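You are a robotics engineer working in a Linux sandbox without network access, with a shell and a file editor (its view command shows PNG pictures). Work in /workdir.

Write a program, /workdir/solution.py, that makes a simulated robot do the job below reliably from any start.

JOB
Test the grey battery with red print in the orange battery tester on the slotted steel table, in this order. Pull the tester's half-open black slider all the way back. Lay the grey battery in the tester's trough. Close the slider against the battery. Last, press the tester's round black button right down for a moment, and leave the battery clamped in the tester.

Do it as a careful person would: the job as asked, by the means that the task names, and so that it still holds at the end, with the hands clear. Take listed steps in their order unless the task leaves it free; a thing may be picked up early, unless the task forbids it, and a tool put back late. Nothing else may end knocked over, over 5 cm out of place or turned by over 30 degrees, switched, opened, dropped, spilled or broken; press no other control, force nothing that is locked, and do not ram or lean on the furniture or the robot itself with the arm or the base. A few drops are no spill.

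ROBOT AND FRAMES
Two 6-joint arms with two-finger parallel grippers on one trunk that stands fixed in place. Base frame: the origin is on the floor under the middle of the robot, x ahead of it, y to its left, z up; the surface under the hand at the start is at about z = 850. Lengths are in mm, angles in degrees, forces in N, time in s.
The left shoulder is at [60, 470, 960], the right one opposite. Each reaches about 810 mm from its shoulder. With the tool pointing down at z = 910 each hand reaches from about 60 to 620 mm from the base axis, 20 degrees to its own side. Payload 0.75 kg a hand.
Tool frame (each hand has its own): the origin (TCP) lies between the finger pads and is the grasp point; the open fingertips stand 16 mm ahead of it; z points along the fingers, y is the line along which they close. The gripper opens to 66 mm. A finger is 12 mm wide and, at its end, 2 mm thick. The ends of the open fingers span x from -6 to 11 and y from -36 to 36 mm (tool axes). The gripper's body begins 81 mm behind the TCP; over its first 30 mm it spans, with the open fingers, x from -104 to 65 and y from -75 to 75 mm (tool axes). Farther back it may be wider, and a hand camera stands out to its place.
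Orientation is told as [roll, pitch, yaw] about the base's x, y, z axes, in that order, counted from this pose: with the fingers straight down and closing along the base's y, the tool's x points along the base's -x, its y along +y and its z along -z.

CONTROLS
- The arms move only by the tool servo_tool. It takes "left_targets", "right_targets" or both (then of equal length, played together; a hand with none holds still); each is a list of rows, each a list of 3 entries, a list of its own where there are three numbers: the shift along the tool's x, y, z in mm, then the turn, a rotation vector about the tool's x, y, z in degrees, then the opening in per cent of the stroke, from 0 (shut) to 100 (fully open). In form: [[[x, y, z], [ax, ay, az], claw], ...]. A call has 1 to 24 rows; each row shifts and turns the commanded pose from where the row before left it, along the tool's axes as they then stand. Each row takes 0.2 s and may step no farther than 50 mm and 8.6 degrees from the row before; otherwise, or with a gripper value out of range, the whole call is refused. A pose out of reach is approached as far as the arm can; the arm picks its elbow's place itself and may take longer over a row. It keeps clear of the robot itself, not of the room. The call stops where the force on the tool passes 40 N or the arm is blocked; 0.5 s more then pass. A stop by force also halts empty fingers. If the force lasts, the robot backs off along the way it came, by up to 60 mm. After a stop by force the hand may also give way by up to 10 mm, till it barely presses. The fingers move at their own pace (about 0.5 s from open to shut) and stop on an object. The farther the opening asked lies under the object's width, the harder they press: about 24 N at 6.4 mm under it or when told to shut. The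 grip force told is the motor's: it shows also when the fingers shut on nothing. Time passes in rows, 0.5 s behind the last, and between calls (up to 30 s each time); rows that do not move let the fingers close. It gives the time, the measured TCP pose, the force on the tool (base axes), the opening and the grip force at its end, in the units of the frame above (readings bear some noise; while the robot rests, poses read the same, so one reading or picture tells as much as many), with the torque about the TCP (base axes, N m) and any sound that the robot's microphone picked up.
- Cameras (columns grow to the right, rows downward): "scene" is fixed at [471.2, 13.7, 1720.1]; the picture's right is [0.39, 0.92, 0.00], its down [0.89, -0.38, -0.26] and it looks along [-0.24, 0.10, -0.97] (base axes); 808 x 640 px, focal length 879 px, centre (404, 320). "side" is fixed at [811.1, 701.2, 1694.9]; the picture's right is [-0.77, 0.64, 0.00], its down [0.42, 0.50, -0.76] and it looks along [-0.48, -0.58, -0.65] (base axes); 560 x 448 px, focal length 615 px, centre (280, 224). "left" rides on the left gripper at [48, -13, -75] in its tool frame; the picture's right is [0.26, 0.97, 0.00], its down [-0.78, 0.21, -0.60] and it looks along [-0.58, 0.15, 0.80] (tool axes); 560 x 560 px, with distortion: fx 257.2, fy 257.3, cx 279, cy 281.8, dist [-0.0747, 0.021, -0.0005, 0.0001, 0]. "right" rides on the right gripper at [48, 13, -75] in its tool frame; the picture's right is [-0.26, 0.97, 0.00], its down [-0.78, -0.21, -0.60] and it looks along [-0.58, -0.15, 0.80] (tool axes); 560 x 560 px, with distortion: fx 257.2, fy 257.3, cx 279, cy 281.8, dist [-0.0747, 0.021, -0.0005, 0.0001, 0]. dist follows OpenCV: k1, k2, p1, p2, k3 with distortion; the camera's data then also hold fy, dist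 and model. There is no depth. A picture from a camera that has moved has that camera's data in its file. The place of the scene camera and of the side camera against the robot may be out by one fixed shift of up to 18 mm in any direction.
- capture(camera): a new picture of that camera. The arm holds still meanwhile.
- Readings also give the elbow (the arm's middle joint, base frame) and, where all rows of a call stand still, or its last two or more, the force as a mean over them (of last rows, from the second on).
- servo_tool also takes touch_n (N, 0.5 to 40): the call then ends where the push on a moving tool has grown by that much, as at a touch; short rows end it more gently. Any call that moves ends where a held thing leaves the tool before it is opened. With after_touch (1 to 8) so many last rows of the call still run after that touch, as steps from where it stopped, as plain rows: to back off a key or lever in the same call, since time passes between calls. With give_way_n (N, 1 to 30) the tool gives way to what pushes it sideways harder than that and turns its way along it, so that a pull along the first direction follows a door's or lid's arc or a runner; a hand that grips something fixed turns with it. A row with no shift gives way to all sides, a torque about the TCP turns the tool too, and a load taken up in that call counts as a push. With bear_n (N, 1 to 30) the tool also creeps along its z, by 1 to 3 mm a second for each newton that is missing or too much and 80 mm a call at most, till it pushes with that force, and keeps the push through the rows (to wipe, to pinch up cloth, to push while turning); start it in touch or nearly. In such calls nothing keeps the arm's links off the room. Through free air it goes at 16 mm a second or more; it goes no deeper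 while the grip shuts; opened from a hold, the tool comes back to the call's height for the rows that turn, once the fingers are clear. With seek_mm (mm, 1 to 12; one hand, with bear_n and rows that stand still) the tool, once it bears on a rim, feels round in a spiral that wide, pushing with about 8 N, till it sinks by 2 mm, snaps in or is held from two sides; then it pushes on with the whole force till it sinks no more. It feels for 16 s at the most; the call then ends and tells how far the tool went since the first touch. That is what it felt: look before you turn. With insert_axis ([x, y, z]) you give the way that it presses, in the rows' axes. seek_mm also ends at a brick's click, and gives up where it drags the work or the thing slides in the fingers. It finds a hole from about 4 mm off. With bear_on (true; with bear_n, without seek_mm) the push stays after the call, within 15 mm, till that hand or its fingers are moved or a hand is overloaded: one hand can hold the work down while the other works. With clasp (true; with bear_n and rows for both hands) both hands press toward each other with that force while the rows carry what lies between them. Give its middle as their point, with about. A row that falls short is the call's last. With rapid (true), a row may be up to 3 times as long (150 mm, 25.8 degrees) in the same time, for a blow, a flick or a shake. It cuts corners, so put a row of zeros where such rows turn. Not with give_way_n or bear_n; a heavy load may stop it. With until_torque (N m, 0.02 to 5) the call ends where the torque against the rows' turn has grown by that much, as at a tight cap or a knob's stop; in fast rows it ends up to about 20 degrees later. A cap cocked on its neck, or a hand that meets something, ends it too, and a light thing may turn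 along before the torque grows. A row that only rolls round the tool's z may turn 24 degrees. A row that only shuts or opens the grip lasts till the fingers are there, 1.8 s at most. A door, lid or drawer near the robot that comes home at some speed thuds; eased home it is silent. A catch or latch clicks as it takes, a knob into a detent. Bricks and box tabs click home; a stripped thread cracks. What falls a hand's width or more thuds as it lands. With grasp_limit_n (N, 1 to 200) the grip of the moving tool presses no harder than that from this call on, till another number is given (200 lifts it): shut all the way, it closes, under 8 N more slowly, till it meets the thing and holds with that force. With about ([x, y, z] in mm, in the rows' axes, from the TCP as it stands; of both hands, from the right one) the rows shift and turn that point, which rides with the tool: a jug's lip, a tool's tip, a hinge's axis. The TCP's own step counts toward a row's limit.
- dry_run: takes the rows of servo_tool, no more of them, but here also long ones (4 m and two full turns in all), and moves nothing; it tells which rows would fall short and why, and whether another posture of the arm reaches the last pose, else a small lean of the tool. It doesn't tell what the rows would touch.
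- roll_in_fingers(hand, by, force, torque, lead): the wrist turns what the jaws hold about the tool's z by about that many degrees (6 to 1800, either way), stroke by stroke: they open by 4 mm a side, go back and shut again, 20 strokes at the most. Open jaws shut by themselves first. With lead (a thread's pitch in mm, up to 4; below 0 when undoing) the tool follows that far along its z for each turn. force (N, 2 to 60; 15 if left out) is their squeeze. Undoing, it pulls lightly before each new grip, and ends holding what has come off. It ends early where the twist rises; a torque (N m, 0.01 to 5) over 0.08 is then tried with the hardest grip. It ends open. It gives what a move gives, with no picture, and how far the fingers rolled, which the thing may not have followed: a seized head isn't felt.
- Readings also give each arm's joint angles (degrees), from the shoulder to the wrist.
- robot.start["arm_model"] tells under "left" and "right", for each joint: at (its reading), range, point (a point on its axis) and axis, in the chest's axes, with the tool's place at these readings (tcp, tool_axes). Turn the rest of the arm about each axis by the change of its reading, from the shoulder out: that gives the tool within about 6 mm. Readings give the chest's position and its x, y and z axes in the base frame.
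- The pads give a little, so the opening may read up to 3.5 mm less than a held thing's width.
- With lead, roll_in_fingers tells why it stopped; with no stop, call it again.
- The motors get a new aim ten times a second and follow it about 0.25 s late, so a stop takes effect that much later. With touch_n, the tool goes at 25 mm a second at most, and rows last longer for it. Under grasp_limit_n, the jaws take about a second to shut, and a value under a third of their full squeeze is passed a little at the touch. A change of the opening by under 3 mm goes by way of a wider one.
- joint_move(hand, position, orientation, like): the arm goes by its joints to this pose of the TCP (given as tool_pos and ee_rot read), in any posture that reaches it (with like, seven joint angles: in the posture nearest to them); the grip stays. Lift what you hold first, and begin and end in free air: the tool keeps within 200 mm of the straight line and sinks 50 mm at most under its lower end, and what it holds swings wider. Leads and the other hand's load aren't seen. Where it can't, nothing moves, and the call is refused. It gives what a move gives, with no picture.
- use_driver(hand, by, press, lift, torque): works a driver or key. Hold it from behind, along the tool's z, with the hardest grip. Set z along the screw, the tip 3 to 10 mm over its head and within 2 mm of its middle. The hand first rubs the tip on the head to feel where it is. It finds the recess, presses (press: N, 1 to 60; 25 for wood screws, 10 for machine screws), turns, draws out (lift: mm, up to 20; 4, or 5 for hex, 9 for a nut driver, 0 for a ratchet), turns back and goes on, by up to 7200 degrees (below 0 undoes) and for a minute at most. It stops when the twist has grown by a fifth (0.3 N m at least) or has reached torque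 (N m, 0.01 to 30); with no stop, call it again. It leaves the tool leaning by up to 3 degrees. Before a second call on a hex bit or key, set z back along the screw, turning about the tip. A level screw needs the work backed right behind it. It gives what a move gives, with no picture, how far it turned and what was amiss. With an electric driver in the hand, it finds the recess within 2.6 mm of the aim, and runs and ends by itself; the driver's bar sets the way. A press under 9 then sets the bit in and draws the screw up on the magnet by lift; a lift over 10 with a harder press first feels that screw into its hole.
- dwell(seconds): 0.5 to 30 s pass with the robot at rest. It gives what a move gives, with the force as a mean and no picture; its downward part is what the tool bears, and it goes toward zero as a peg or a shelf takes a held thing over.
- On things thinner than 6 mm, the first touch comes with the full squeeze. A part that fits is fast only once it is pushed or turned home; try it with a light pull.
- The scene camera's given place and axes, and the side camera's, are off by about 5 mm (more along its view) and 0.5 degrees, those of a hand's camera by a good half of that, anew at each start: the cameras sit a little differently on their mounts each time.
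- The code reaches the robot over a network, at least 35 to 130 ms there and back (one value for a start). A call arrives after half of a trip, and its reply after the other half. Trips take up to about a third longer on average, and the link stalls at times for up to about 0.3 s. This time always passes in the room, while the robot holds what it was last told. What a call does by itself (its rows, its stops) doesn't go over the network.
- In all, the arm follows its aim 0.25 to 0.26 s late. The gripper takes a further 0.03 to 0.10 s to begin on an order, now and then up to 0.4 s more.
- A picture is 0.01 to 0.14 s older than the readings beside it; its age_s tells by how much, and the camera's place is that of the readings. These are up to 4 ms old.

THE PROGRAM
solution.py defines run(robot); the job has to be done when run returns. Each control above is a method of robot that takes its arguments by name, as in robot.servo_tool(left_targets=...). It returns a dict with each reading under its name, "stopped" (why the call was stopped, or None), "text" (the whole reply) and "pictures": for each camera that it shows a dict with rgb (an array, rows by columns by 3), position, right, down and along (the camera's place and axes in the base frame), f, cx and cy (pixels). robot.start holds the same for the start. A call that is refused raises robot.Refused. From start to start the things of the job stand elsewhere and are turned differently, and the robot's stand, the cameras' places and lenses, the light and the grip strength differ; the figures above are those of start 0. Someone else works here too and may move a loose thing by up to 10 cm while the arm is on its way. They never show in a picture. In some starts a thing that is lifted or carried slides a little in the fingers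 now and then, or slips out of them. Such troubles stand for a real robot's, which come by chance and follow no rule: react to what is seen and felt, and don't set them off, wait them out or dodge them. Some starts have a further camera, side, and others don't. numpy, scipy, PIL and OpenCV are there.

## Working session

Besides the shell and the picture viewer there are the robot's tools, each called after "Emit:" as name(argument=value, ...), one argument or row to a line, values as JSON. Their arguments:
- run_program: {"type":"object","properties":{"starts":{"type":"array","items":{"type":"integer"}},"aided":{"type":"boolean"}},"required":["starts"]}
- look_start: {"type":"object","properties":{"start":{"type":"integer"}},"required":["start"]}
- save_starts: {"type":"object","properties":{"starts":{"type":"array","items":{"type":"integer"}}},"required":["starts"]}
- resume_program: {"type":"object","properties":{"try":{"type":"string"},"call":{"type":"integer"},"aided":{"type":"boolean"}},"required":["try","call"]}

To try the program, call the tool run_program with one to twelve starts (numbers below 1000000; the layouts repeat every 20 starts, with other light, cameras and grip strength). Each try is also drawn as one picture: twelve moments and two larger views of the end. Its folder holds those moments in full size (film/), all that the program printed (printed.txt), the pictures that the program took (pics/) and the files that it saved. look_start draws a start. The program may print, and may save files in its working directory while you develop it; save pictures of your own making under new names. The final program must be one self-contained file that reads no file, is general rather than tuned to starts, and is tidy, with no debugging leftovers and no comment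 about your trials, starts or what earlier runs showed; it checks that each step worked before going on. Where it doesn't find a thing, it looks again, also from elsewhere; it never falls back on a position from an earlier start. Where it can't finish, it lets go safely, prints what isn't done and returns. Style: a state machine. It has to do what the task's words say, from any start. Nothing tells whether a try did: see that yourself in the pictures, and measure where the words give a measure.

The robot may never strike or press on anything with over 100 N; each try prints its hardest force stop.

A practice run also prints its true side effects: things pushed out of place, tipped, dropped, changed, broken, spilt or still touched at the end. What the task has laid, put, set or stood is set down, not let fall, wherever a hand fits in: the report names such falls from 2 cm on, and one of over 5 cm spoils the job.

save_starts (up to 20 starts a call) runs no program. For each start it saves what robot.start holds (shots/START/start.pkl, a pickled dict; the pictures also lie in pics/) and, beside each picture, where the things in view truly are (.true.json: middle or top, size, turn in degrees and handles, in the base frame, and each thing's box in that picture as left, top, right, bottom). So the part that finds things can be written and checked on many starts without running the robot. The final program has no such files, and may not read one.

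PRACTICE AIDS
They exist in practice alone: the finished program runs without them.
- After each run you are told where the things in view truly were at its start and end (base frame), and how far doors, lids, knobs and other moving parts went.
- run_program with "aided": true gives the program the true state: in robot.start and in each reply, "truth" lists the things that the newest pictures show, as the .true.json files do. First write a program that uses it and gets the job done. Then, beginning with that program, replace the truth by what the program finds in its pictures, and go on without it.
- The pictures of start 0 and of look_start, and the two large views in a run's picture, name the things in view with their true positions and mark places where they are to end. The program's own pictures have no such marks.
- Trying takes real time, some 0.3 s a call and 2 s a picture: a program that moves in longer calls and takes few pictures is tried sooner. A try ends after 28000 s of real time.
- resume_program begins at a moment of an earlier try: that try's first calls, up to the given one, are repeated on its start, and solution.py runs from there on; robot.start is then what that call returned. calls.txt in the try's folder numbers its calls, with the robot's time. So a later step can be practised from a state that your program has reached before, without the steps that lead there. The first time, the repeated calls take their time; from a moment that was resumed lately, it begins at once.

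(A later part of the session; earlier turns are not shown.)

```bash
cd /workdir && cat src/b_arm.py src/c_plan.py
```

```text
# ---------------------------------------------------------------- arms

class Trouble(Exception):
    """A step did not work out."""


class Kinematics:
    """One arm's six joints, from the robot's own model of them."""

    JOINTS = [0, 1, 3, 4, 5, 6]

    def __init__(self, start, hand):
        model = start["arm_model"][hand]
        chest = make_pose(start["chest position"], np.array(start["chest axes"]).T)
        self.home, self.limits = (np.array(model[key])[self.JOINTS] for key in ("at", "range"))
        self.points = apply(chest, model["point"])[self.JOINTS]
        self.axes = unit(np.array(model["axis"])[self.JOINTS] @ chest[:3, :3].T)
        self.tool = chest @ make_pose(model["tcp"], Rotation.from_matrix(np.array(model["tool_axes"]).T).as_matrix())
        self.shoulder = self.points[1]
        self.upper_arm, self.forearm, self.hand = np.linalg.norm(
            np.diff([*self.points[[1, 2, 4]], self.tool[:3, 3]], axis=0), axis=1)

    def forward(self, joints):
        """The tool's pose, and its change per radian of each joint."""
        link, axes, points = np.eye(4), [], []
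        for axis, point, angle in zip(self.axes, self.points, joints - self.home):
            axes.append(link[:3, :3] @ axis)
            points.append(apply(link, point))
            rotation = turn(axis * angle)
            link = link @ make_pose(point - rotation @ point, rotation)
        pose = link @ self.tool
        return pose, np.vstack([np.cross(axes, pose[:3, 3] - points).T, self.hand * np.transpose(axes)])

    def inverse(self, goal, joints):
        """The joints for a pose, starting from these ones, or None."""
        for _ in range(30):
            pose, jacobian = self.forward(joints)
            error = np.r_[goal[:3, 3] - pose[:3, 3], self.hand * np.radians(turn_vector(goal[:3, :3] @ pose[:3, :3].T))]
            if np.linalg.norm(error) < 0.03:
                return joints
            step = np.degrees(np.linalg.solve(jacobian.T @ jacobian + 4 * np.eye(6), jacobian.T @ error))
            joints = joints + step * min(1, 15 / np.abs(step).max())
        return None

    def lean_and_twist(self, pose):
        """The fingers' lean from straight down, as a rotation vector, and the hand's yaw under it."""
        fingers = pose[:3, 2]
        lean = unit(np.cross(-UP, fingers)) * np.degrees(np.arccos(np.clip(-fingers[2], -1, 1)))
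        outward = azimuth(pose[:3, 3] - self.shoulder)
        return lean, outward + wrapped(azimuth(-turn(-lean) @ pose[:3, 0]) - outward)

    def strain(self, pose):
        """0 for an easy pose, 1 and more for one that is nearly stretched, singular or at a joint's end."""
        reach = pose[:3, 3] - self.hand * pose[:3, 2] - self.shoulder
        length = np.linalg.norm(reach)
        if not 150 < length < self.upper_arm + self.forearm:
            return np.inf
        along = reach / length
        above = unit(UP - along * along[2])
        cosine = (length ** 2 + self.forearm ** 2 - self.upper_arm ** 2) / (2 * length * self.forearm)
        forearm = cosine * along - np.sqrt(1 - cosine ** 2) * above
        bend = np.degrees(np.arccos(np.clip(forearm @ pose[:3, 2], -1, 1)))
        upward = unit(UP - forearm * forearm[2]) @ pose[:3, 2]
        twist = abs(self.lean_and_twist(pose)[1] - azimuth(pose[:3, 3] - self.shoulder))
        stretch = length / (self.upper_arm + self.forearm)
        return max(0, (stretch - 0.85) / 0.115, (42 - bend) / 20, (bend - 95) / 15, upward / 0.2, (twist - 145) / 20)

    def line(self, start, goal, step, turn_step, easing=()):
        """Poses along a straight line, with the wrist turning the way it can. Easing splits the last step."""
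        (lean0, twist0), (lean1, twist1) = self.lean_and_twist(start), self.lean_and_twist(goal)
        shift = goal[:3, 3] - start[:3, 3]
        angle = np.linalg.norm(lean1 - lean0) + abs(twist1 - twist0)
        count = int(max(np.linalg.norm(shift) / step, angle / turn_step)) + 1
        shares = np.r_[np.arange(1, count), count - np.array(easing), count] / count
        return [make_pose(start[:3, 3] + share * shift, turn(lean0 + share * (lean1 - lean0))
                          @ turn(UP * (twist0 + share * (twist1 - twist0))) @ FINGERS_DOWN) for share in shares]


class Arm:
    """An arm with its hand camera. Its poses are true ones: the readings, corrected by the last look."""

    # First guess of how far each joint trails its command, as it turns up or down.
    TRAIL = {1: (0.15, 0.45, 0.55, 0.25, 0.1, 0.25), -1: (-0.15, -1.5, -0.3, -0.25, -0.45, -0.25)}
    LEAST_STEP = np.array([0.04, 0.05, 0.07, 0.2, 0.12, 0.3])

    def __init__(self, robot, hand, table):
        self.robot, self.hand, self.table = robot, hand, table
        self.kinematics = Kinematics(robot.start, hand)
        self._read(robot.start)
        self.command = self.joints
        self.trail = {way: np.array(trail) for way, trail in self.TRAIL.items()}
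        self.opening = STROKE
        self.shift, self.rotation = np.zeros(3), np.eye(3)
        self.mount = np.linalg.inv(self.reading) @ camera_pose(robot.start["pictures"][hand])
        self.calibrated = False

    def _read(self, reply):
        axes = Rotation.from_euler("xyz", reply[f"{self.hand}_ee_rot"], degrees=True).as_matrix() @ FINGERS_DOWN
        self.reading = make_pose(reply[f"{self.hand}_tool_pos"], axes)
        self.width = reply[f"{self.hand}_gripper_width"]
        self.force = np.array(reply[f"{self.hand}_force"])
        rounded = np.array(reply[f"{self.hand}_joint angles"])[Kinematics.JOINTS]
        exact = self.kinematics.inverse(self.reading, rounded)
        self.joints = rounded if exact is None else exact

    @property
    def pose(self):
        return make_pose(self.reading[:3, 3] + self.shift, self.rotation @ self.reading[:3, :3])

    def look(self, picture=None):
        """Take a picture and learn from it where the hand truly is."""
        picture = picture or self.robot.capture(camera=self.hand)["pictures"][self.hand]
        view = View(picture, self.pose @ self.mount)
        if not self.calibrated and self.width > STROKE - 1.5:
            view.pose = self.mount
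            shift = find_camera_shift(view)
            if shift is not None:
                self.mount, self.calibrated = shifted(self.mount, shift), True
            view.pose = self.pose @ self.mount
        if self.table.locate(view).located:
            self.table.note_bare(view.slots)
            pose = view.pose @ np.linalg.inv(self.mount)
            self.shift, self.rotation = pose[:3, 3] - self.reading[:3, 3], pose[:3, :3] @ self.reading[:3, :3].T
        return view

    def _commands(self, goal, step):
        """Joint commands that lead to a pose, each ahead of its joint by as much as that trails."""
        goal = make_pose(goal[:3, 3] - self.shift, self.rotation.T @ goal[:3, :3])
        route = [self.joints]
        for pose in self.kinematics.line(self.reading, goal, step, 6, (0.45, 0.15)):
            joints = self.kinematics.inverse(pose, route[-1])
            if joints is None or (joints < self.kinematics.limits[:, 0]).any() or (joints > self.kinematics.limits[:, 1]).any():
                raise Trouble(f"the {self.hand} hand cannot reach {np.round(goal[:3, 3])}")
            route.append(joints)
        commands, ahead, ways = [self.command], self.command - self.joints, np.zeros(6)
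        for before, joints in zip(route, route[1:]):
            turning = np.abs(route[-1] - before) + np.abs(joints - before) > self.LEAST_STEP
            ways = np.where(turning, np.sign(joints - before), ways)
            wanted = np.select([ways > 0, ways < 0], [self.trail[1], self.trail[-1]], ahead)
            if np.abs(wanted - ahead).max() > 0.3:
                commands.append(before + wanted)
            ahead = wanted
            commands.append(joints + ahead)
        return commands, ways

    def _send(self, commands, **options):
        poses = [self.kinematics.forward(joints)[0] for joints in commands]
        rows = []
        for before, after in zip(poses, poses[1:]):
            change = np.linalg.inv(before) @ after
            shift, rotation = change[:3, 3], turn_vector(change[:3, :3])
            parts = int(max(np.linalg.norm(shift) / 48, np.linalg.norm(rotation) / 8.4)) + 1
            rows += [[(turn(-rotation * part / parts) @ shift / parts).tolist(), (rotation / parts).tolist(),
                      100 * self.opening / STROKE] for part in range(parts)]
        for first in range(0, len(rows), 24):
            reply = self.robot.servo_tool(**{f"{self.hand}_targets": rows[first:first + 24]}, **options)
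            self._read(reply)
            if reply["stopped"]:
                self.command = self.joints
                raise Trouble(f"the {self.hand} hand was stopped: {reply['stopped']}")
        self.command = commands[-1]

    def move(self, goal, step=25.0, touching=False):
        """Go straight to a pose. A move through free air also teaches how far the joints trail."""
        commands, ways = self._commands(goal, step)
        self._send(commands)
        if not touching:
            surprise = sum((ways == way) * (self.command - self.joints - trail) for way, trail in self.trail.items())
            for way, trail in self.trail.items():
                trail += np.where(ways == way, 0.45, 0.25) * surprise

    def cruise(self, goal):
        """Go a long way in legs. A look between them keeps count of the slots, which all look alike."""
        for pose in self.kinematics.line(self.pose, goal, 140, 50)[:-1]:
            self.move(pose, 35)
            self.look()
        self.move(goal, 35)

    def error(self, goal):
        """How far the fingertips are from where a pose has them, and by what angle the hand is off."""
        return apply(goal, TIP) - apply(self.pose, TIP), angle_between(goal, self.pose)

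    def settle(self, goal, within=2.0):
        """Go to a pose and correct by eye until the hand is there. Returns the last view."""
        for attempt in range(7):
            self.move(goal, 12)
            view = self.look()
            off, angle = self.error(goal)
            slack = 1 + 0.25 * attempt
            if view.located and np.linalg.norm(off) < within * slack and angle < within * slack:
                return view
        raise Trouble(f"the {self.hand} hand does not settle at {np.round(goal[:3, 3])}")

    def grip(self, opening, force=200):
        self.opening = opening
        self._send([self.command] * 3, grasp_limit_n=force)


# ---------------------------------------------------------------- planning the grasp

GRIP_POINT = np.array([4.0, 0.0, 10.0])
LAY_LEANS = (35, 25, 15)        # of the hand towards the plus end, as it lays the battery
WIDE_OF_BATTERY = 50.0          # opening with which the fingers come and go
HAND_POINTS = np.vstack([
    grid((-5, 10), (-28, -16, 16, 28), (15,)), grid((-12, 14), (-44, -22, 22, 44), (-15,)),
    grid((-22, 33), (-62, -31, 0, 31, 62), (-45,)), grid((62,), (-28, 0, 28), (-66, -85)),
    grid((-25, 25), span(80, 40), (-82,)), grid((-108,), (-25, 0, 25), (-96, -125))])


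def grip_pose(lean):
    """The battery in the tool frame. Lean 0 holds it crosswise, 90 holds it from its plus end."""
    return make_pose(GRIP_POINT, turn([0, -90 - lean, 0]))


def hand_on(battery, lean):
    return battery @ np.linalg.inv(grip_pose(lean))


def standoff(pose):
    """Above and behind a grasp, from where the hand camera sees the battery well."""
    return shifted(pose, UP * 65 + 25 * unit((pose[:3, 0] - pose[:3, 2]) * [1, 1, 0]))


def is_standing(battery):
    return battery[2, 2] > 0.7


def trough_pose(tester):
    """The battery in the trough, plus end to the slider and a little short of the fixed contact."""
    return tester @ make_pose([TROUGH_X, CONTACT_Y - HALF_LENGTH - 10, DECK_Z + RADIUS], turn(UP * -90)) @ LYING


def hand_over_tester(tester, point, lean, tool_point=GRIP_POINT):
    """The hand with its fingers closing across the trough and one of its points at a point of the tester."""
    axes = hand_on(trough_pose(tester), lean)[:3, :3]
    return make_pose(apply(tester, point) - axes @ tool_point, axes)


def tester_height(points):
    """A bound on the tester's height at points of its frame, 0 beside it."""
    parts = (((0, 0), TESTER_HALF, DECK_Z + 4), (BUTTON[:2], (8, 8), BUTTON[2] + 2),
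             ((TROUGH_X, CONTACT_Y + 5), (16, 5), DECK_Z + 30),
             ((TROUGH_X, SLIDER_SHUT_Y - SLIDER_TRAVEL), (12, 6), SLIDER_TOP + 4))
    return np.max([top * (box_distance(points[:, :2] - middle, half) < 4) for middle, half, top in parts], axis=0)


@dataclass
class Grasp:
    arm: Arm
    lean: float
    roll: float                 # about the battery's own axis
    cost: float
    spot: np.ndarray = None     # where the battery is to be set down, unless it goes into the trough

    def rolled(self, battery):
        return battery @ make_pose(axes=turn(UP * self.roll))

    def hand_pose(self, battery):
        return hand_on(self.rolled(battery), self.lean)


@dataclass
class Planner:
    """Chooses how to take the battery so that it can be laid with its plus end to the slider."""

    table: Table
    tester: np.ndarray
    worker: Arm
    arms: list
    failed: list                # hand poses at which a grasp went wrong

    def cost(self, arm, pose, battery):
        """Strain on the arm, and the hand's low parts near the tester or over table not seen bare."""
        strain = max(arm.kinematics.strain(pose), arm.kinematics.strain(standoff(pose)))
        if strain > 1:
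            return np.inf
        points = apply(pose, HAND_POINTS)
        low = points[points[:, 2] < TABLE_Z + 68]
        local = apply(np.linalg.inv(self.tester), low)
        height = tester_height(local)
        if (local[:, 2] < height + 1).any():
            return np.inf
        beside = (height == 0) & (np.linalg.norm(low[:, :2] - battery[:2, 3], axis=1) > 25)
        unknown = ramp(self.table.gap(low[beside]), 12, 24).sum()
        near_tester = ramp(box_distance(local[beside, :2], TESTER_HALF), 22, 4).max(initial=0)
        repeats = sum(distance(pose, old) < 40 and angle_between(pose, old) < 25 for old in self.failed)
        return strain + 0.5 * unknown + near_tester + repeats

    def grasps(self, arm, battery, leans):
        found = []
        for lean in leans:
            if is_standing(battery):
                outward = azimuth(battery[:3, 3] - arm.kinematics.shoulder) - azimuth(battery[:3, 0])
                ways = [(outward + aside, abs(aside) / 200) for aside in span(90 if lean > 50 else 60, 10)]
            else:
                ways = [(0 if lean <= 90 else 180, 0.0)]
            for roll, extra in ways:
                grasp = Grasp(arm, lean, roll, extra)
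                grasp.cost += self.cost(arm, grasp.hand_pose(battery), battery)
                if grasp.cost < np.inf:
                    found.append(grasp)
        return sorted(found, key=lambda grasp: grasp.cost)

    def direct(self, battery):
        """The best grasp with which the working hand can go straight to the trough, or None."""
        leans = [lean for lean in (LAY_LEANS[:1] if is_standing(battery) else LAY_LEANS)
                 if self.worker.kinematics.strain(hand_on(trough_pose(self.tester), lean)) < 1]
        return next(iter(self.grasps(self.worker, battery, leans)), None)

    def spots(self, battery):
        """Bare places near the tester that have a direct grasp, with their cost, the best first."""
        places = grid(span(100, 25), span(200, 25))
        points = apply(self.tester, at_height(places[box_distance(places, TESTER_HALF) > 50], 0))
        around = grid(span(40, 20), span(40, 20))
        found = []
        for point in points[self.table.gap(points[:, None, :2] + around).max(1) < 14]:
            if is_standing(battery):
                spot = make_pose(point + UP * HALF_LENGTH)
            else:
                spot = make_pose(point + UP * RADIUS, trough_pose(self.tester)[:3, :3])
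            grasp = self.direct(spot)
            if grasp:
                found.append((grasp.cost + distance(spot, battery) / 400, spot))
        return sorted(found, key=lambda pair: pair[0])

    def by_way_of_spot(self, battery):
        """The best grasp with which either hand can bring the battery to such a place, or None."""
        leans = (90, 75, 60) if is_standing(battery) else (0, 20, -20, 35, -35, 180, 160, 200, 145, 215)
        grasps = [grasp for arm in self.arms for grasp in self.grasps(arm, battery, leans)[:12]]
        found = []
        for (cost, spot), grasp in itertools.product(self.spots(battery)[:12], grasps):
            if is_standing(battery):
                shoulder = grasp.arm.kinematics.shoulder
                swing = azimuth(spot[:3, 3] - shoulder) - azimuth(battery[:3, 3] - shoulder)
                spot = make_pose(spot[:3, 3], turn(UP * swing) @ battery[:3, :3])
            cost += grasp.cost + self.cost(grasp.arm, grasp.hand_pose(spot), spot)
            if cost < np.inf:
                found.append(Grasp(grasp.arm, grasp.lean, grasp.roll, cost, spot))
        return min(found, key=lambda grasp: grasp.cost, default=None)

    def plan(self, battery, good_enough):
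        """A direct grasp if its cost is good enough, else the cheaper way. None if there is no way."""
        direct = self.direct(battery)
        if direct and direct.cost < good_enough:
            return direct
        return min(filter(None, (direct, self.by_way_of_spot(battery))), key=lambda grasp: grasp.cost, default=None)
```

```bash
cd /workdir && cat src/d_job.py src/z_dev.py
```

```text
# ---------------------------------------------------------------- the job

TRAVEL_Z = TABLE_Z + 115
SEARCH_POINTS = at_height(grid((350, 550), span(360, 240)), TABLE_Z)
MOST_ATTEMPTS, MOST_TROUBLES = 14, 12


class State(enum.Enum):
    FIND_TESTER = "find the tester"
    INSPECT = "inspect the tester"
    OPEN_SLIDER = "pull the slider all the way back"
    FIND_BATTERY = "find the battery"
    PICK = "pick up the battery"
    HAND_OVER = "bring the battery within reach"
    LAY = "lay the battery in the trough"
    CLOSE_SLIDER = "close the slider against the battery"
    PRESS = "press the button"
    RECOVER = "get the hands free"
    DONE = "done"


STEPS = [State.OPEN_SLIDER, State.LAY, State.CLOSE_SLIDER, State.PRESS, State.DONE]


class Job:
    """The state machine. After each step, INSPECT reads off the tester which step is due."""

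    def __init__(self, robot):
        self.robot = robot
        pictures = robot.start["pictures"]
        self.fixed_cameras = [camera for camera in ("scene", "side") if camera in pictures]
        self.table = Table(View(pictures["scene"], camera_pose(pictures["scene"])))
        self.arms = [Arm(robot, hand, self.table) for hand in ("left", "right")]
        self.start_views = [arm.look(pictures[arm.hand]) for arm in self.arms]
        self.worker = None                  # the arm that works the tester
        self.tester = self.slider = None    # the tester's pose, and how far its slider is open
        self.battery = None                 # its pose when last seen or held
        self.grasp = None
        self.grip = None                    # the battery in the tool frame, while it is held
        self.failed_grasps, self.false_sightings = [], []
        self.handed_over = self.laid = self.pressed = False
        self.due = STEPS[0]

    # ---- getting about

    def rise(self, arm):
        if arm.pose[2, 3] < TRAVEL_Z - 15:
            arm.move(shifted(arm.pose, UP * (TRAVEL_Z - arm.pose[2, 3])), 15)

    def park(self, arm):
        shoulder = arm.kinematics.shoulder
        axes = turn(UP * -20 * np.sign(shoulder[1]))
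        home = make_pose(np.r_[shoulder[:2], TABLE_Z + 200] + axes @ [270, 0, 0], axes @ FINGERS_DOWN)
        if distance(arm.pose, home) > 40:
            self.rise(arm)
            arm.cruise(home)

    def travel(self, arm, goal):
        """Take a hand to a pose, or over it, at a safe height and with the other hand out of the way."""
        for other in self.arms:
            if other is not arm:
                self.park(other)
        self.rise(arm)
        arm.cruise(shifted(goal, UP * max(0, TRAVEL_Z - goal[2, 3])))

    # ---- looking

    def fixed_view(self, picture):
        """A fixed camera's view, lined up with the working hand's by the tester if that shows."""
        view = self.table.locate(View(picture, camera_pose(picture)))
        seen = None if self.slider is None else find_tester(view)
        if seen is not None and distance(seen, self.tester) < 45:
            offset = self.tester[:3, 3] - seen[:3, 3]
            view.pose = shifted(view.pose, offset)
            self.table.note_bare(view.slots + offset[:2])
        return view

    def first_views(self):
        return self.start_views + [self.fixed_view(self.robot.start["pictures"][camera]) for camera in self.fixed_cameras]

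    def view_of(self, point):
        """A slanting view of a point of the table, by the hand that gets there most easily."""
        def pose_for(arm):
            shoulder = arm.kinematics.shoulder
            axes = turn(UP * azimuth(point - shoulder))
            reach = np.clip(np.linalg.norm((point - shoulder)[:2]) - 85, 240, 560)
            return make_pose(np.r_[shoulder[:2], TABLE_Z + 160] + axes @ [reach, 0, 0], axes @ turn([0, -28, 0]) @ FINGERS_DOWN)

        arm = min(self.arms, key=lambda arm: np.linalg.norm(point - arm.kinematics.shoulder) + 0.3 * distance(arm.pose, pose_for(arm)))
        self.travel(arm, pose_for(arm))
        return arm.look()

    def search_views(self, last_seen):
        """Views from ever new places: of where a thing was last, from the fixed cameras, of all the table in reach."""
        if last_seen is not None:
            yield self.view_of(last_seen[:3, 3])
        for arm in self.arms:
            self.park(arm)
        for camera in self.fixed_cameras:
            yield self.fixed_view(self.robot.capture(camera=camera)["pictures"][camera])
        near = SEARCH_POINTS.mean(0) if last_seen is None else last_seen[:3, 3]
        for point in sorted(SEARCH_POINTS, key=lambda point: np.linalg.norm(point - near)):
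            yield self.view_of(point)

    def seek_tester(self, views):
        for view in itertools.chain(views, self.search_views(self.tester)):
            tester = find_tester(view)
            if tester is not None:
                return tester
        raise Trouble("the tester is nowhere to be seen")

    def view_tester(self):
        """Look at the whole tester from above its slider end, and take its pose anew."""
        for aside in (0, 20, -20):
            self.travel(self.worker, hand_over_tester(self.tester, [5 + aside, -55, 115], 20))
            view = self.worker.look()
            seen = find_tester(view, self.tester) if view.located else None
            if seen is not None:
                self.tester = seen
                return view
            self.tester = self.seek_tester([view])
        raise Trouble("there is no close view of the tester")

    # ---- handling

    def planner(self):
        return Planner(self.table, self.tester, self.worker, self.arms, self.failed_grasps)

    def plan_for(self, battery):
        """Take this as the battery's pose if there is a way to grasp it there."""
        grasp = self.planner().plan(battery, 1.7 if self.handed_over else 0.7)
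        if grasp:
            self.battery, self.grasp = battery, grasp
        return grasp is not None

    def holds_battery(self):
        return self.grip is not None and abs(self.grasp.arm.width - 2 * RADIUS) < 5

    def hand_for(self, place, view):
        """The hand's pose that has the held battery at a place, as the battery now sits in the fingers."""
        if not self.holds_battery():
            raise Trouble("the battery has slipped out")
        seen = find_held_battery(view, self.grasp.arm.pose, grip_pose(self.grasp.lean))
        if seen is not None:
            self.grip = seen
        return place @ np.linalg.inv(self.grip)

    def hover(self, place, view, within):
        """Bring the held battery to just over a place. Returns the hand's pose for setting it down."""
        arm = self.grasp.arm
        self.travel(arm, self.hand_for(place, view))
        view = arm.look()
        for height, slack in ((35, 2.5), (11, 1.0)):
            view = arm.settle(shifted(self.hand_for(place, view), UP * height), within * slack)
        return self.hand_for(place, view)

    def set_down(self, pose, opening):
        """Lower the hand till the battery rests, let go and rise."""
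        arm = self.grasp.arm
        arm.move(shifted(pose, UP * -2.5), 3, touching=True)
        self.battery = arm.pose @ self.grip
        arm.grip(opening)
        self.grip = None
        self.rise(arm)

    def stand_down(self, place):
        """Set the held battery down at a place on the table."""
        self.set_down(self.hover(self.grasp.rolled(place), self.grasp.arm.look(), 2.5), WIDE_OF_BATTERY)

    def slide(self, end):
        """Pinch the slider by its sides, draw it along the trough and let go."""
        def on_slider(travel, height=0):
            return hand_over_tester(self.tester, [TROUGH_X, SLIDER_SHUT_Y - travel, SLIDER_TOP - 9 + height], 20)

        arm = self.worker
        arm.grip(SLIDER_WIDTH + 24)
        self.check_tester_still(arm.settle(on_slider(self.slider, 25), 4))
        arm.settle(on_slider(self.slider), 2.4)
        arm.grip(0, 14)
        if abs(arm.width - SLIDER_WIDTH) > 4:
            raise Trouble("the fingers missed the slider")
        for travel in (self.slider, end):       # bearing down a little keeps the light tester from sliding along
            arm.move(on_slider(travel, -5), 3, touching=True)
        arm.grip(SLIDER_WIDTH + 20)
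        self.rise(arm)

    def check_tester_still(self, view):
        seen = find_tester(view, self.tester)
        if seen is None or distance(seen, self.tester) > 4:
            raise Trouble("the tester is not where it was")

    # ---- states

    def find_tester(self):
        self.tester = self.seek_tester(self.first_views()[::-1])
        laying = hand_on(trough_pose(self.tester), LAY_LEANS[0])
        self.worker = min(self.arms, key=lambda arm: arm.kinematics.strain(laying))
        return State.INSPECT

    def inspect(self):
        if not self.worker.calibrated:
            self.worker.grip(STROKE)
        view = self.view_tester()
        slider = find_slider(view, self.tester)
        if slider is None or not self.worker.calibrated:
            raise Trouble("the slider or the fingers do not show clearly")
        self.slider = slider
        gap = find_laid_battery(view, self.tester) if self.laid else None
        if gap is None:
            self.due = State.LAY if slider > SLIDER_TRAVEL - 1.2 else State.OPEN_SLIDER
        elif slider > 1.8 or gap > 3:
            self.due = State.CLOSE_SLIDER
        else:
            self.due = State.DONE if self.pressed else State.PRESS
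        return State.FIND_BATTERY if self.due is State.LAY else self.due

    def open_slider(self):
        self.slide(SLIDER_TRAVEL + 5)
        return State.INSPECT

    def find_battery(self):
        self.laid = False
        at_hand = self.first_views() if self.battery is None else []
        for view in itertools.chain(at_hand, self.search_views(self.battery)):
            battery, score = find_battery(view, self.tester, self.tester[:3, 3], 600)
            if score and (score > 1 or all(distance(battery, old) > 40 for old in self.false_sightings)):
                if self.plan_for(battery):
                    return State.PICK
        raise Trouble("it is nowhere in sight and within reach")

    def pick(self):
        grasp, arm = self.grasp, self.grasp.arm
        cost = self.planner().cost(arm, grasp.hand_pose(self.battery), self.battery)
        arm.grip(STROKE)
        self.travel(arm, standoff(grasp.hand_pose(self.battery)))
        view = arm.look()
        for attempt in range(6):
            before, (seen, score) = self.battery, find_battery(view, self.tester, self.battery[:3, 3], 160)
            if not score:
                self.false_sightings.append(before)
                return State.FIND_BATTERY
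            self.battery, goal = seen, grasp.hand_pose(seen)
            if is_standing(seen) != is_standing(before) or self.planner().cost(arm, goal, seen) > cost + 0.4:
                return State.PICK if self.plan_for(seen) else State.FIND_BATTERY
            if attempt and distance(seen, before) < 4 and angle_between(seen, before) < 8 and arm.calibrated:
                break
            view = arm.settle(standoff(goal), 5)
        else:
            raise Trouble("the battery does not keep still")

        self.failed_grasps.append(goal)
        arm.grip(WIDE_OF_BATTERY)
        arm.settle(goal)
        arm.grip(0)
        self.grip = grip_pose(grasp.lean)
        if not self.holds_battery():
            raise Trouble("the fingers missed the battery")
        self.failed_grasps.pop()
        self.rise(arm)
        return State.LAY if grasp.spot is None else State.HAND_OVER

    def hand_over(self):
        self.stand_down(self.grasp.spot)
        self.handed_over = True
        return State.FIND_BATTERY

    def lay(self):
        view = self.view_tester()
        pose = self.hover(trough_pose(self.tester), view, 1.6)
        self.laid = True
        self.set_down(pose, 2 * RADIUS + 7)     # any wider, and the fingers would shove the trough's walls
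        return State.INSPECT

    def close_slider(self):
        self.pressed = False
        self.slide(-5)
        return State.INSPECT

    def press(self):
        def on_button(height):
            return hand_over_tester(self.tester, BUTTON + UP * height, 15, TIP)

        arm = self.worker
        arm.grip(0)
        self.check_tester_still(arm.settle(on_button(35), 4))
        arm.settle(on_button(5))
        depths = []
        for aim in (7, 11, 15):                 # the soft arm presses the harder, the deeper it aims
            arm.move(on_button(-aim), 4, touching=True)
            off = arm.error(on_button(0))[0]
            depths.append(off[2])
            if len(depths) > 1 and depths[-1] - depths[-2] < 0.5:
                self.pressed = abs(off[2] - BUTTON_TRAVEL) < 2 and np.linalg.norm(off[:2]) < 5
                break
        self.rise(arm)
        arm.grip(STROKE)
        return State.INSPECT

    def recover(self):
        """Keep a battery that is still held and go on with it; otherwise let go, rise and look afresh."""
        if self.grip is not None:
            arm = self.grasp.arm
            arm.grip(0)
            if self.holds_battery():
                self.rise(arm)
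                return State.LAY if self.grasp.spot is None else State.HAND_OVER
            self.battery, self.grip = arm.pose @ self.grip, None
        for arm in self.arms:
            if arm.opening < 2 * RADIUS:
                arm.grip(2 * RADIUS + 10)
            self.rise(arm)
        return State.FIND_TESTER if self.worker is None else State.INSPECT

    # ---- running

    def finish(self):
        """Put a battery that is still held back where it was taken from, and draw the hands back."""
        if self.holds_battery():
            self.stand_down(self.battery)
        self.recover()
        for arm in self.arms:
            self.park(arm)

    def run(self):
        state, attempts = State.FIND_TESTER, collections.Counter()
        while state is not State.DONE and attempts[State.RECOVER] < MOST_TROUBLES:
            attempts[state] += 1
            if state is not State.INSPECT and attempts[state] > MOST_ATTEMPTS:
                break
            try:
                state = getattr(self, state.name.lower())()
            except (Trouble, self.robot.Refused) as trouble:
                print(f"Could not {state.value}: {trouble}.")
                state = State.RECOVER
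        try:
            self.finish()
        except (Trouble, self.robot.Refused) as trouble:
            print(f"Could not {State.RECOVER.value}: {trouble}.")
        undone = [step.value for step in STEPS[STEPS.index(self.due):-1]]
        print(f"Not done: {'; '.join(undone)}." if undone else "The battery is tested and stays clamped in the tester.")


def run(robot):
    Job(robot).run()


# ---- development wrapper
import pickle, traceback, time
np.set_printoptions(suppress=True, linewidth=200, precision=2)
_LOG, _JOB, _MOVES = [], [], []
_look, _move, _grip, _run = Arm.look, Arm.move, Arm.grip, run
def _thing(t, name):
    for x in t or []:
        if x['name'] == name: return x
def _dlook(self, picture=None):
    reply = None
    if picture is None:
        reply = self.robot.capture(camera=self.hand); picture = reply["pictures"][self.hand]
    old = self.pose; t = time.process_time()
    view = _look(self, picture)
    job = _JOB[0]; pic = dict(picture); pic['rgb'] = cv2.imencode('.png', picture['rgb'])[1]
    truth = (reply or self.robot.start).get('truth')
    _LOG.append(dict(hand=self.hand, pic=pic, pose=view.pose, located=view.located, tool=self.pose, prior=old @ self.mount, width=self.width, mount=self.mount,
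                     truth=truth, by=[f.name for f in traceback.extract_stack()[-6:-1]], tester=getattr(job, 'tester', None),
                     battery=getattr(job, 'battery', None), lean=getattr(getattr(job, 'grasp', None), 'lean', None), grip=getattr(job, 'grip', None)))
    b = _thing(truth, 'zinc carbon battery')
    print(f"   look#{len(_LOG)-1} {self.hand} ok={view.located} jump {self.pose[:3,3]-old[:3,3]} {angle_between(self.pose, old):.1f} shift {self.shift} cal {self.calibrated}", b and (b['centre'], b['tilt']) or '', (_thing(truth, 'tester contact slider') or {}).get('now', ''))
    return view
def _dmove(self, goal, *a, **k):
    d = goal[:3, 3] - self.pose[:3, 3]
    rec = dict(hand=self.hand, q0=self.joints, c0=self.command, touching=k.get('touching', False), trail={w: t.copy() for w, t in self.trail.items()}, n=len(_LOG),
               target=self.kinematics.inverse(make_pose(goal[:3, 3] - self.shift, self.rotation.T @ goal[:3, :3]), self.joints))
    try: _move(self, goal, *a, **k)
    finally:
        rec.update(q1=self.joints, c1=self.command, force=self.force); _MOVES.append(rec)
        off, ang = self.error(goal)
        print(f"   move {self.hand} to {np.round(goal[:3,3])} by {np.round(d,1)} off {np.round(off,1)} {ang:.1f} F {self.force} |{np.linalg.norm(self.force):.0f}| w {self.width} q {np.round(self.joints)}")
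def _dgrip(self, *a, **k):
    _grip(self, *a, **k); print(f"   grip {self.hand} {a} -> {self.width} F {self.force}")
Arm.look, Arm.move, Arm.grip = _dlook, _dmove, _dgrip
_init = Job.__init__
def _dinit(self, robot): _JOB.append(self); _init(self, robot)
Job.__init__ = _dinit
def _wrap_state(name):
    f = getattr(Job, name)
    def g(self):
        print('==', name); return f(self)
    setattr(Job, name, g)
for _s in State:
    if _s is not State.DONE: _wrap_state(_s.name.lower())
def _wrap_fn(name, show):
    f = globals()[name]
    def g(*a, **k):
        n = len(DBG); r = f(*a, **k); d = DBG[n:]
        if d and np.ndim(d[0]) and len(d[0]) > 2: d = [max(d, key=lambda x: x[0])]
        print('  >', name, show(r, *a), [np.round(x, 2) for x in d[-1:]]); return r
    globals()[name] = g
_wrap_fn('find_tester', lambda r, *a: None if r is None else (r[:2, 3], round(float(azimuth(r[:2, 0])), 1)))
_wrap_fn('find_slider', lambda r, *a: r)
_wrap_fn('find_laid_battery', lambda r, *a: r)
_wrap_fn('find_battery', lambda r, *a: None if not r[1] else (r[0][:3, 3], r[0][:3, 2], round(float(r[1]), 2)))
_wrap_fn('find_held_battery', lambda r, v, tool, grip: None if r is None else ((np.linalg.inv(grip) @ r)[:3, 3], round(float(turn_vector((np.linalg.inv(grip) @ r)[:3, :3])[1]), 1)))
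_plan = Planner.plan
def _dplan(self, battery, *a):
    g = _plan(self, battery, *a); print('  > plan', g and (g.arm.hand, g.lean, round(float(g.roll)), round(float(g.cost), 2), None if g.spot is None else g.spot[:3, 3])); return g
Planner.plan = _dplan
def run(robot):
    try: _run(robot)
    except Exception: print(traceback.format_exc())
    pickle.dump(_LOG, open('log.pkl', 'wb')); pickle.dump(_MOVES, open('moves.pkl', 'wb'))
    print('\n' * 3000)
```

```bash
cd /workdir && cat ev.py summ.py show.sh sheet.py && ls runs runs/008* | head -60 && sh show.sh 008_start1 | head -80
```

```text
import sys, pickle, cv2, numpy as np, glob
from core import *
import core
np.set_printoptions(suppress=True, linewidth=200, precision=2)
def load(run):
    d=glob.glob(f'runs/{int(run):03d}_*')[0]
    L=pickle.load(open(d+'/log.pkl','rb'))
    for e in L:
        if e['pic']['rgb'].ndim<3: e['pic']['rgb']=cv2.imdecode(e['pic']['rgb'],1)
    return L
def view(e):
    v=View(e['pic'],e['pose']); return v
def thing(e,name):
    t=e['truth']
    if isinstance(t,dict): t=t.get('things',t)
    for x in t or []:
        if x['name']==name: return x
def ring(z,r=13,n=60):
    a=np.linspace(0,2*np.pi,n); return np.c_[r*np.cos(a),r*np.sin(a),np.full(n,z)]
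def draw(im,v,pts,col,sc=1,o=(0,0)):
    u,w=v.project(pts)
    p=np.c_[(u-o[0]+.5)*sc-.5,(w-o[1]+.5)*sc-.5]
    cv2.polylines(im,[np.round(p*16).astype(np.int32)],False,col,1,cv2.LINE_AA,4)
def zoom(e,v,center,half=60,sc=5,im=None):
    u,w=v.project(np.array([center],float)); o=(int(u[0])-half,int(w[0])-half)
    im=e['pic']['rgb'][...,::-1] if im is None else im
    p=cv2.copyMakeBorder(np.ascontiguousarray(im),400,400,400,400,0)[o[1]+400:o[1]+400+2*half,o[0]+400:o[0]+400+2*half]
    return cv2.resize(p,None,fx=sc,fy=sc,interpolation=cv2.INTER_CUBIC),o
def tile(ims,n):
    ims=list(ims)
    while len(ims)%n: ims.append(ims[0]*0)
    return np.vstack([np.hstack(ims[i:i+n]) for i in range(0,len(ims),n)])
import sys,glob,re
ab=dict(find_tester='T',inspect='i',open_slider='O',find_battery='F',pick='P',hand_over='H',lay='L',close_slider='C',press='B',recover='r')
for pat in sys.argv[1:]:
  for d in sorted(glob.glob(f'runs/{pat}*'),key=lambda s:(s[5:8],int(s.split('start')[1].split('_')[0]))):
    t=open(d+'/printed.txt').read()
    seq=''.join(ab[m] for m in re.findall(r'^== (\w+)',t,re.M))
    F=[int(x) for x in re.findall(r'\|(\d+)\|',t)]
    plans=[(m[0][0],m[1],m[2],m[3]) for m in re.findall(r"plan \('(\w+)', (-?\d+), (-?\d+), ([\d.]+)",t)]
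    held=[re.sub(r'\s+','',m) for m in re.findall(r'find_held_battery \(array\(\[(.*?)\]',t)]
    zs=sorted({round(float(h.split(',')[2])/4)*4 for h in held})
    print(d[5:],seq,'Fmax',max(F or [0]),'looks',t.count('look#'),'unloc',t.count('ok=False'),'uncal',t.count('cal False'),'heldNone',t.count('find_held_battery None'),'slide',zs,' '.join('/'.join(p) for p in plans))
    for l in t.splitlines():
        if l.startswith(('Could','Not done','Traceback')) or 'Error' in l: print('      ',l[:220])
for d in runs/$1*; do echo "######## $d"; grep -v '^$' $d/printed.txt | grep -v 'look#\|  move\|  grip' | sed 's/array//g; s/  */ /g' | cut -c1-170; done
import sys, pickle, cv2, numpy as np
run=sys.argv[1]; ids=[int(a) for a in sys.argv[2:]]
import glob
d=glob.glob(f'runs/{int(run):03d}_*')[0]
from ev import load
L=load(run)
ids=ids or list(range(len(L)))
n=2 if len(ids)<=4 else 3 if len(ids)<=9 else 4 if len(ids)<=16 else 6
s=1400//n if n>2 else 560
ims=[]
for i in ids:
    im=np.ascontiguousarray(L[i]['pic']['rgb'][...,::-1]); im=cv2.resize(im,(s,s),interpolation=cv2.INTER_AREA)
    cv2.putText(im,f"{i} {L[i]['hand'][0]}",(4,20),0,0.7,(0,255,255),2); ims.append(im)
while len(ims)%n: ims.append(ims[0]*0)
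cv2.imwrite('v/sheet.png',np.vstack([np.hstack(ims[k:k+n]) for k in range(0,len(ims),n)]))
runs:
002_start0
003_start0
004_start4
005_start4
006_start0
006_start3
007_start0
007_start3
007_start6
007_start7
008_start1
008_start10
008_start11
008_start12
008_start2
008_start5
008_start8
008_start9

runs/008_start1:
calls.txt
film
film.png
log.pkl
moves.pkl
pics
printed.txt
solution.py

runs/008_start10:
calls.txt
film
film.png
log.pkl
moves.pkl
pics
printed.txt
solution.py

runs/008_start11:
calls.txt
film
film.png
log.pkl
moves.pkl
pics
printed.txt
solution.py

runs/008_start12:
calls.txt
film
film.png
log.pkl
moves.pkl
pics
printed.txt
solution.py

######## runs/008_start1
== find_tester
 > find_tester (([401.79, -21. ]), 0.0) [([0.78, 0.3 ])]
== inspect
 > find_tester (([381.33, -41.61]), -0.1) [([0.93, 0.7 ])]
 > find_slider 12.65 []
== open_slider
 > find_tester (([381.41, -41.61]), 0.2) [([0.89, 0.68])]
== inspect
 > find_tester (([379.22, -42.71]), -0.5) [([0.95, 0.72])]
 > find_slider 29.755875 []
== find_battery
 > find_tester (([391.88, -30.99]), -0.1) [([0.93, 0.56])]
 > find_tester (([401.79, -21. ]), 0.0) [([0.78, 0.3 ])]
 > find_battery (([476.27, 181.26, 875. ]), ([0., 0., 1.]), 0.79) [([0.79, 0.26, 0.06, 0.17, 0. , 0.97])]
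 > plan ('left', 75, -35, 0.83, ([380.82, 132.28, 875. ]))
== pick
 > find_battery (([476.63, 181.38, 875. ]), ([0., 0., 1.]), 1.11) [([1.11, 0.58, 0.1 , 0.11, 0. , 0.92])]
 > find_battery (([476.57, 181.43, 875. ]), ([0., 0., 1.]), 1.17) [([1.17, 0.6 , 0.07, 0.09, 0. , 0.92])]
== hand_over
 > find_held_battery (([ 0.45, 0. , -0.21]), -0.2) [([1.08, 0.47, 0.02, 0.01, 0. , 0.87])]
 > find_held_battery (([ 0.75, -0. , -1.46]), 0.3) [([1.06, 0.44, 0.01, 0.02, 0. , 0.89])]
 > find_held_battery (([ 0.9 , 0. , -1.35]), -0.3) [([1.09, 0.49, 0.02, 0.03, 0. , 0.87])]
 > find_held_battery (([ 0.53, 0. , -1.33]), 0.4) [([1.12, 0.5 , 0.02, 0.03, 0. , 0.89])]
== find_battery
 > find_battery (([379.12, 132.19, 875. ]), ([0., 0., 1.]), 1.12) [([1.12, 0.59, 0.09, 0.11, 0. , 0.93])]
 > plan ('right', 35, 32, 0.55, None)
== pick
 > find_battery (([399.11, 90.54, 875. ]), ([0., 0., 1.]), 1.3) [([1.3 , 0.67, 0.01, 0.01, 0. , 0.95])]
 > plan ('right', 35, 19, 1.3, None)
== pick
 > find_battery (([399.15, 90.69, 875. ]), ([0., 0., 1.]), 1.34) [([1.34, 0.71, 0.02, 0.02, 0. , 0.96])]
 > find_battery (([398.99, 90.54, 875. ]), ([0., 0., 1.]), 1.33) [([1.33, 0.7 , 0.02, 0. , 0. , 0.95])]
== lay
 > find_tester None [([0.45, 0.46])]
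 > find_tester None [([0.49, 0.18])]
 > find_tester (([389.9 , -52.24]), -0.3) [([0.67, 0.51])]
 > find_tester (([389.36, -53.02]), -0.5) [([0.9 , 0.69])]
 > find_held_battery (([ 5.09, -0. , -1.08]), 1.3) [([1.28, 0.63, 0.02, 0.02, 0.01, 0.92])]
 > find_held_battery (([ 3.94, -0. , -1.59]), 3.4) [([1.19, 0.81, 0.04, 0.37, 0.26, 0.9 ])]
 > find_held_battery (([ 5.92, 0. , -1.25]), 2.0) [([1.15, 0.8 , 0.04, 0.37, 0.36, 0.92])]
 > find_held_battery (([ 6.3 , 0. , -1.02]), 1.1) [([1.17, 0.83, 0.06, 0.33, 0.43, 0.93])]
== inspect
 > find_tester (([379.19, -42.69]), -0.5) [([0.92, 0.7 ])]
 > find_slider 29.755875 []
 > find_laid_battery 7.863875 [([1.18, 0.97, 0.15, 0.36, 0.61, 0.91])]
== close_slider
 > find_tester (([379.04, -42.74]), -0.5) [([0.9 , 0.73])]
== inspect
 > find_tester (([381.23, -39.37]), -0.8) [([0.93, 0.72])]
 > find_slider -0.26337499999999997 []
 > find_laid_battery 3.552713678800501e-15 [([1.22, 0.96, 0.13, 0.19, 0.67, 0.92])]
== press
 > find_tester (([381.19, -39.49]), -0.8) [([0.83, 0.71])]
== inspect
 > find_tester (([381.19, -39.31]), -0.9) [([0.95, 0.74])]
 > find_slider -0.24412499999999998 []
 > find_laid_battery -0.22687499999999616 [([1.2 , 0.98, 0.12, 0.27, 0.69, 0.92])]
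== recover
The battery is tested and stays clamped in the tester.
######## runs/008_start10
== find_tester
 > find_tester (([393.89, -20.63]), -0.2) [([0.83, 0.28])]
== inspect
 > find_tester (([383.35, -30.99]), -1.1) [([0.92, 0.7 ])]
 > find_slider 12.755875 []
== open_slider
 > find_tester (([383.31, -31.03]), -0.8) [([0.86, 0.68])]
== inspect
 > find_tester (([382.36, -31.59]), -1.5) [([0.94, 0.72])]
 > find_slider 29.755875 []
== find_battery
 > find_tester (([393.78, -41.39]), -1.1) [([0.96, 0.57])]
 > find_tester (([393.89, -20.63]), -0.2) [([0.83, 0.28])]
 > find_battery None [([0.71, 0.16, 0.13, 0.01, 0.02, 0.93])]
 > find_battery None [([0.74, 0.08, 0.05, 0.05, 0.01, 0.93])]
 > find_battery (([315.15, 196.12, 875. ]), ([0., 0., 1.]), 0.8) [([0.8 , 0.31, 0.1 , 0.16, 0. , 0.89])]
 > plan ('left', 90, -47, 0.71, ([312.57, 170.29, 875. ]))
== pick
 > find_battery (([306.19, 187.16, 875. ]), ([0., 0., 1.]), 1.0) [([1. , 0.4 , 0.09, 0.07, 0. , 0.97])]
```

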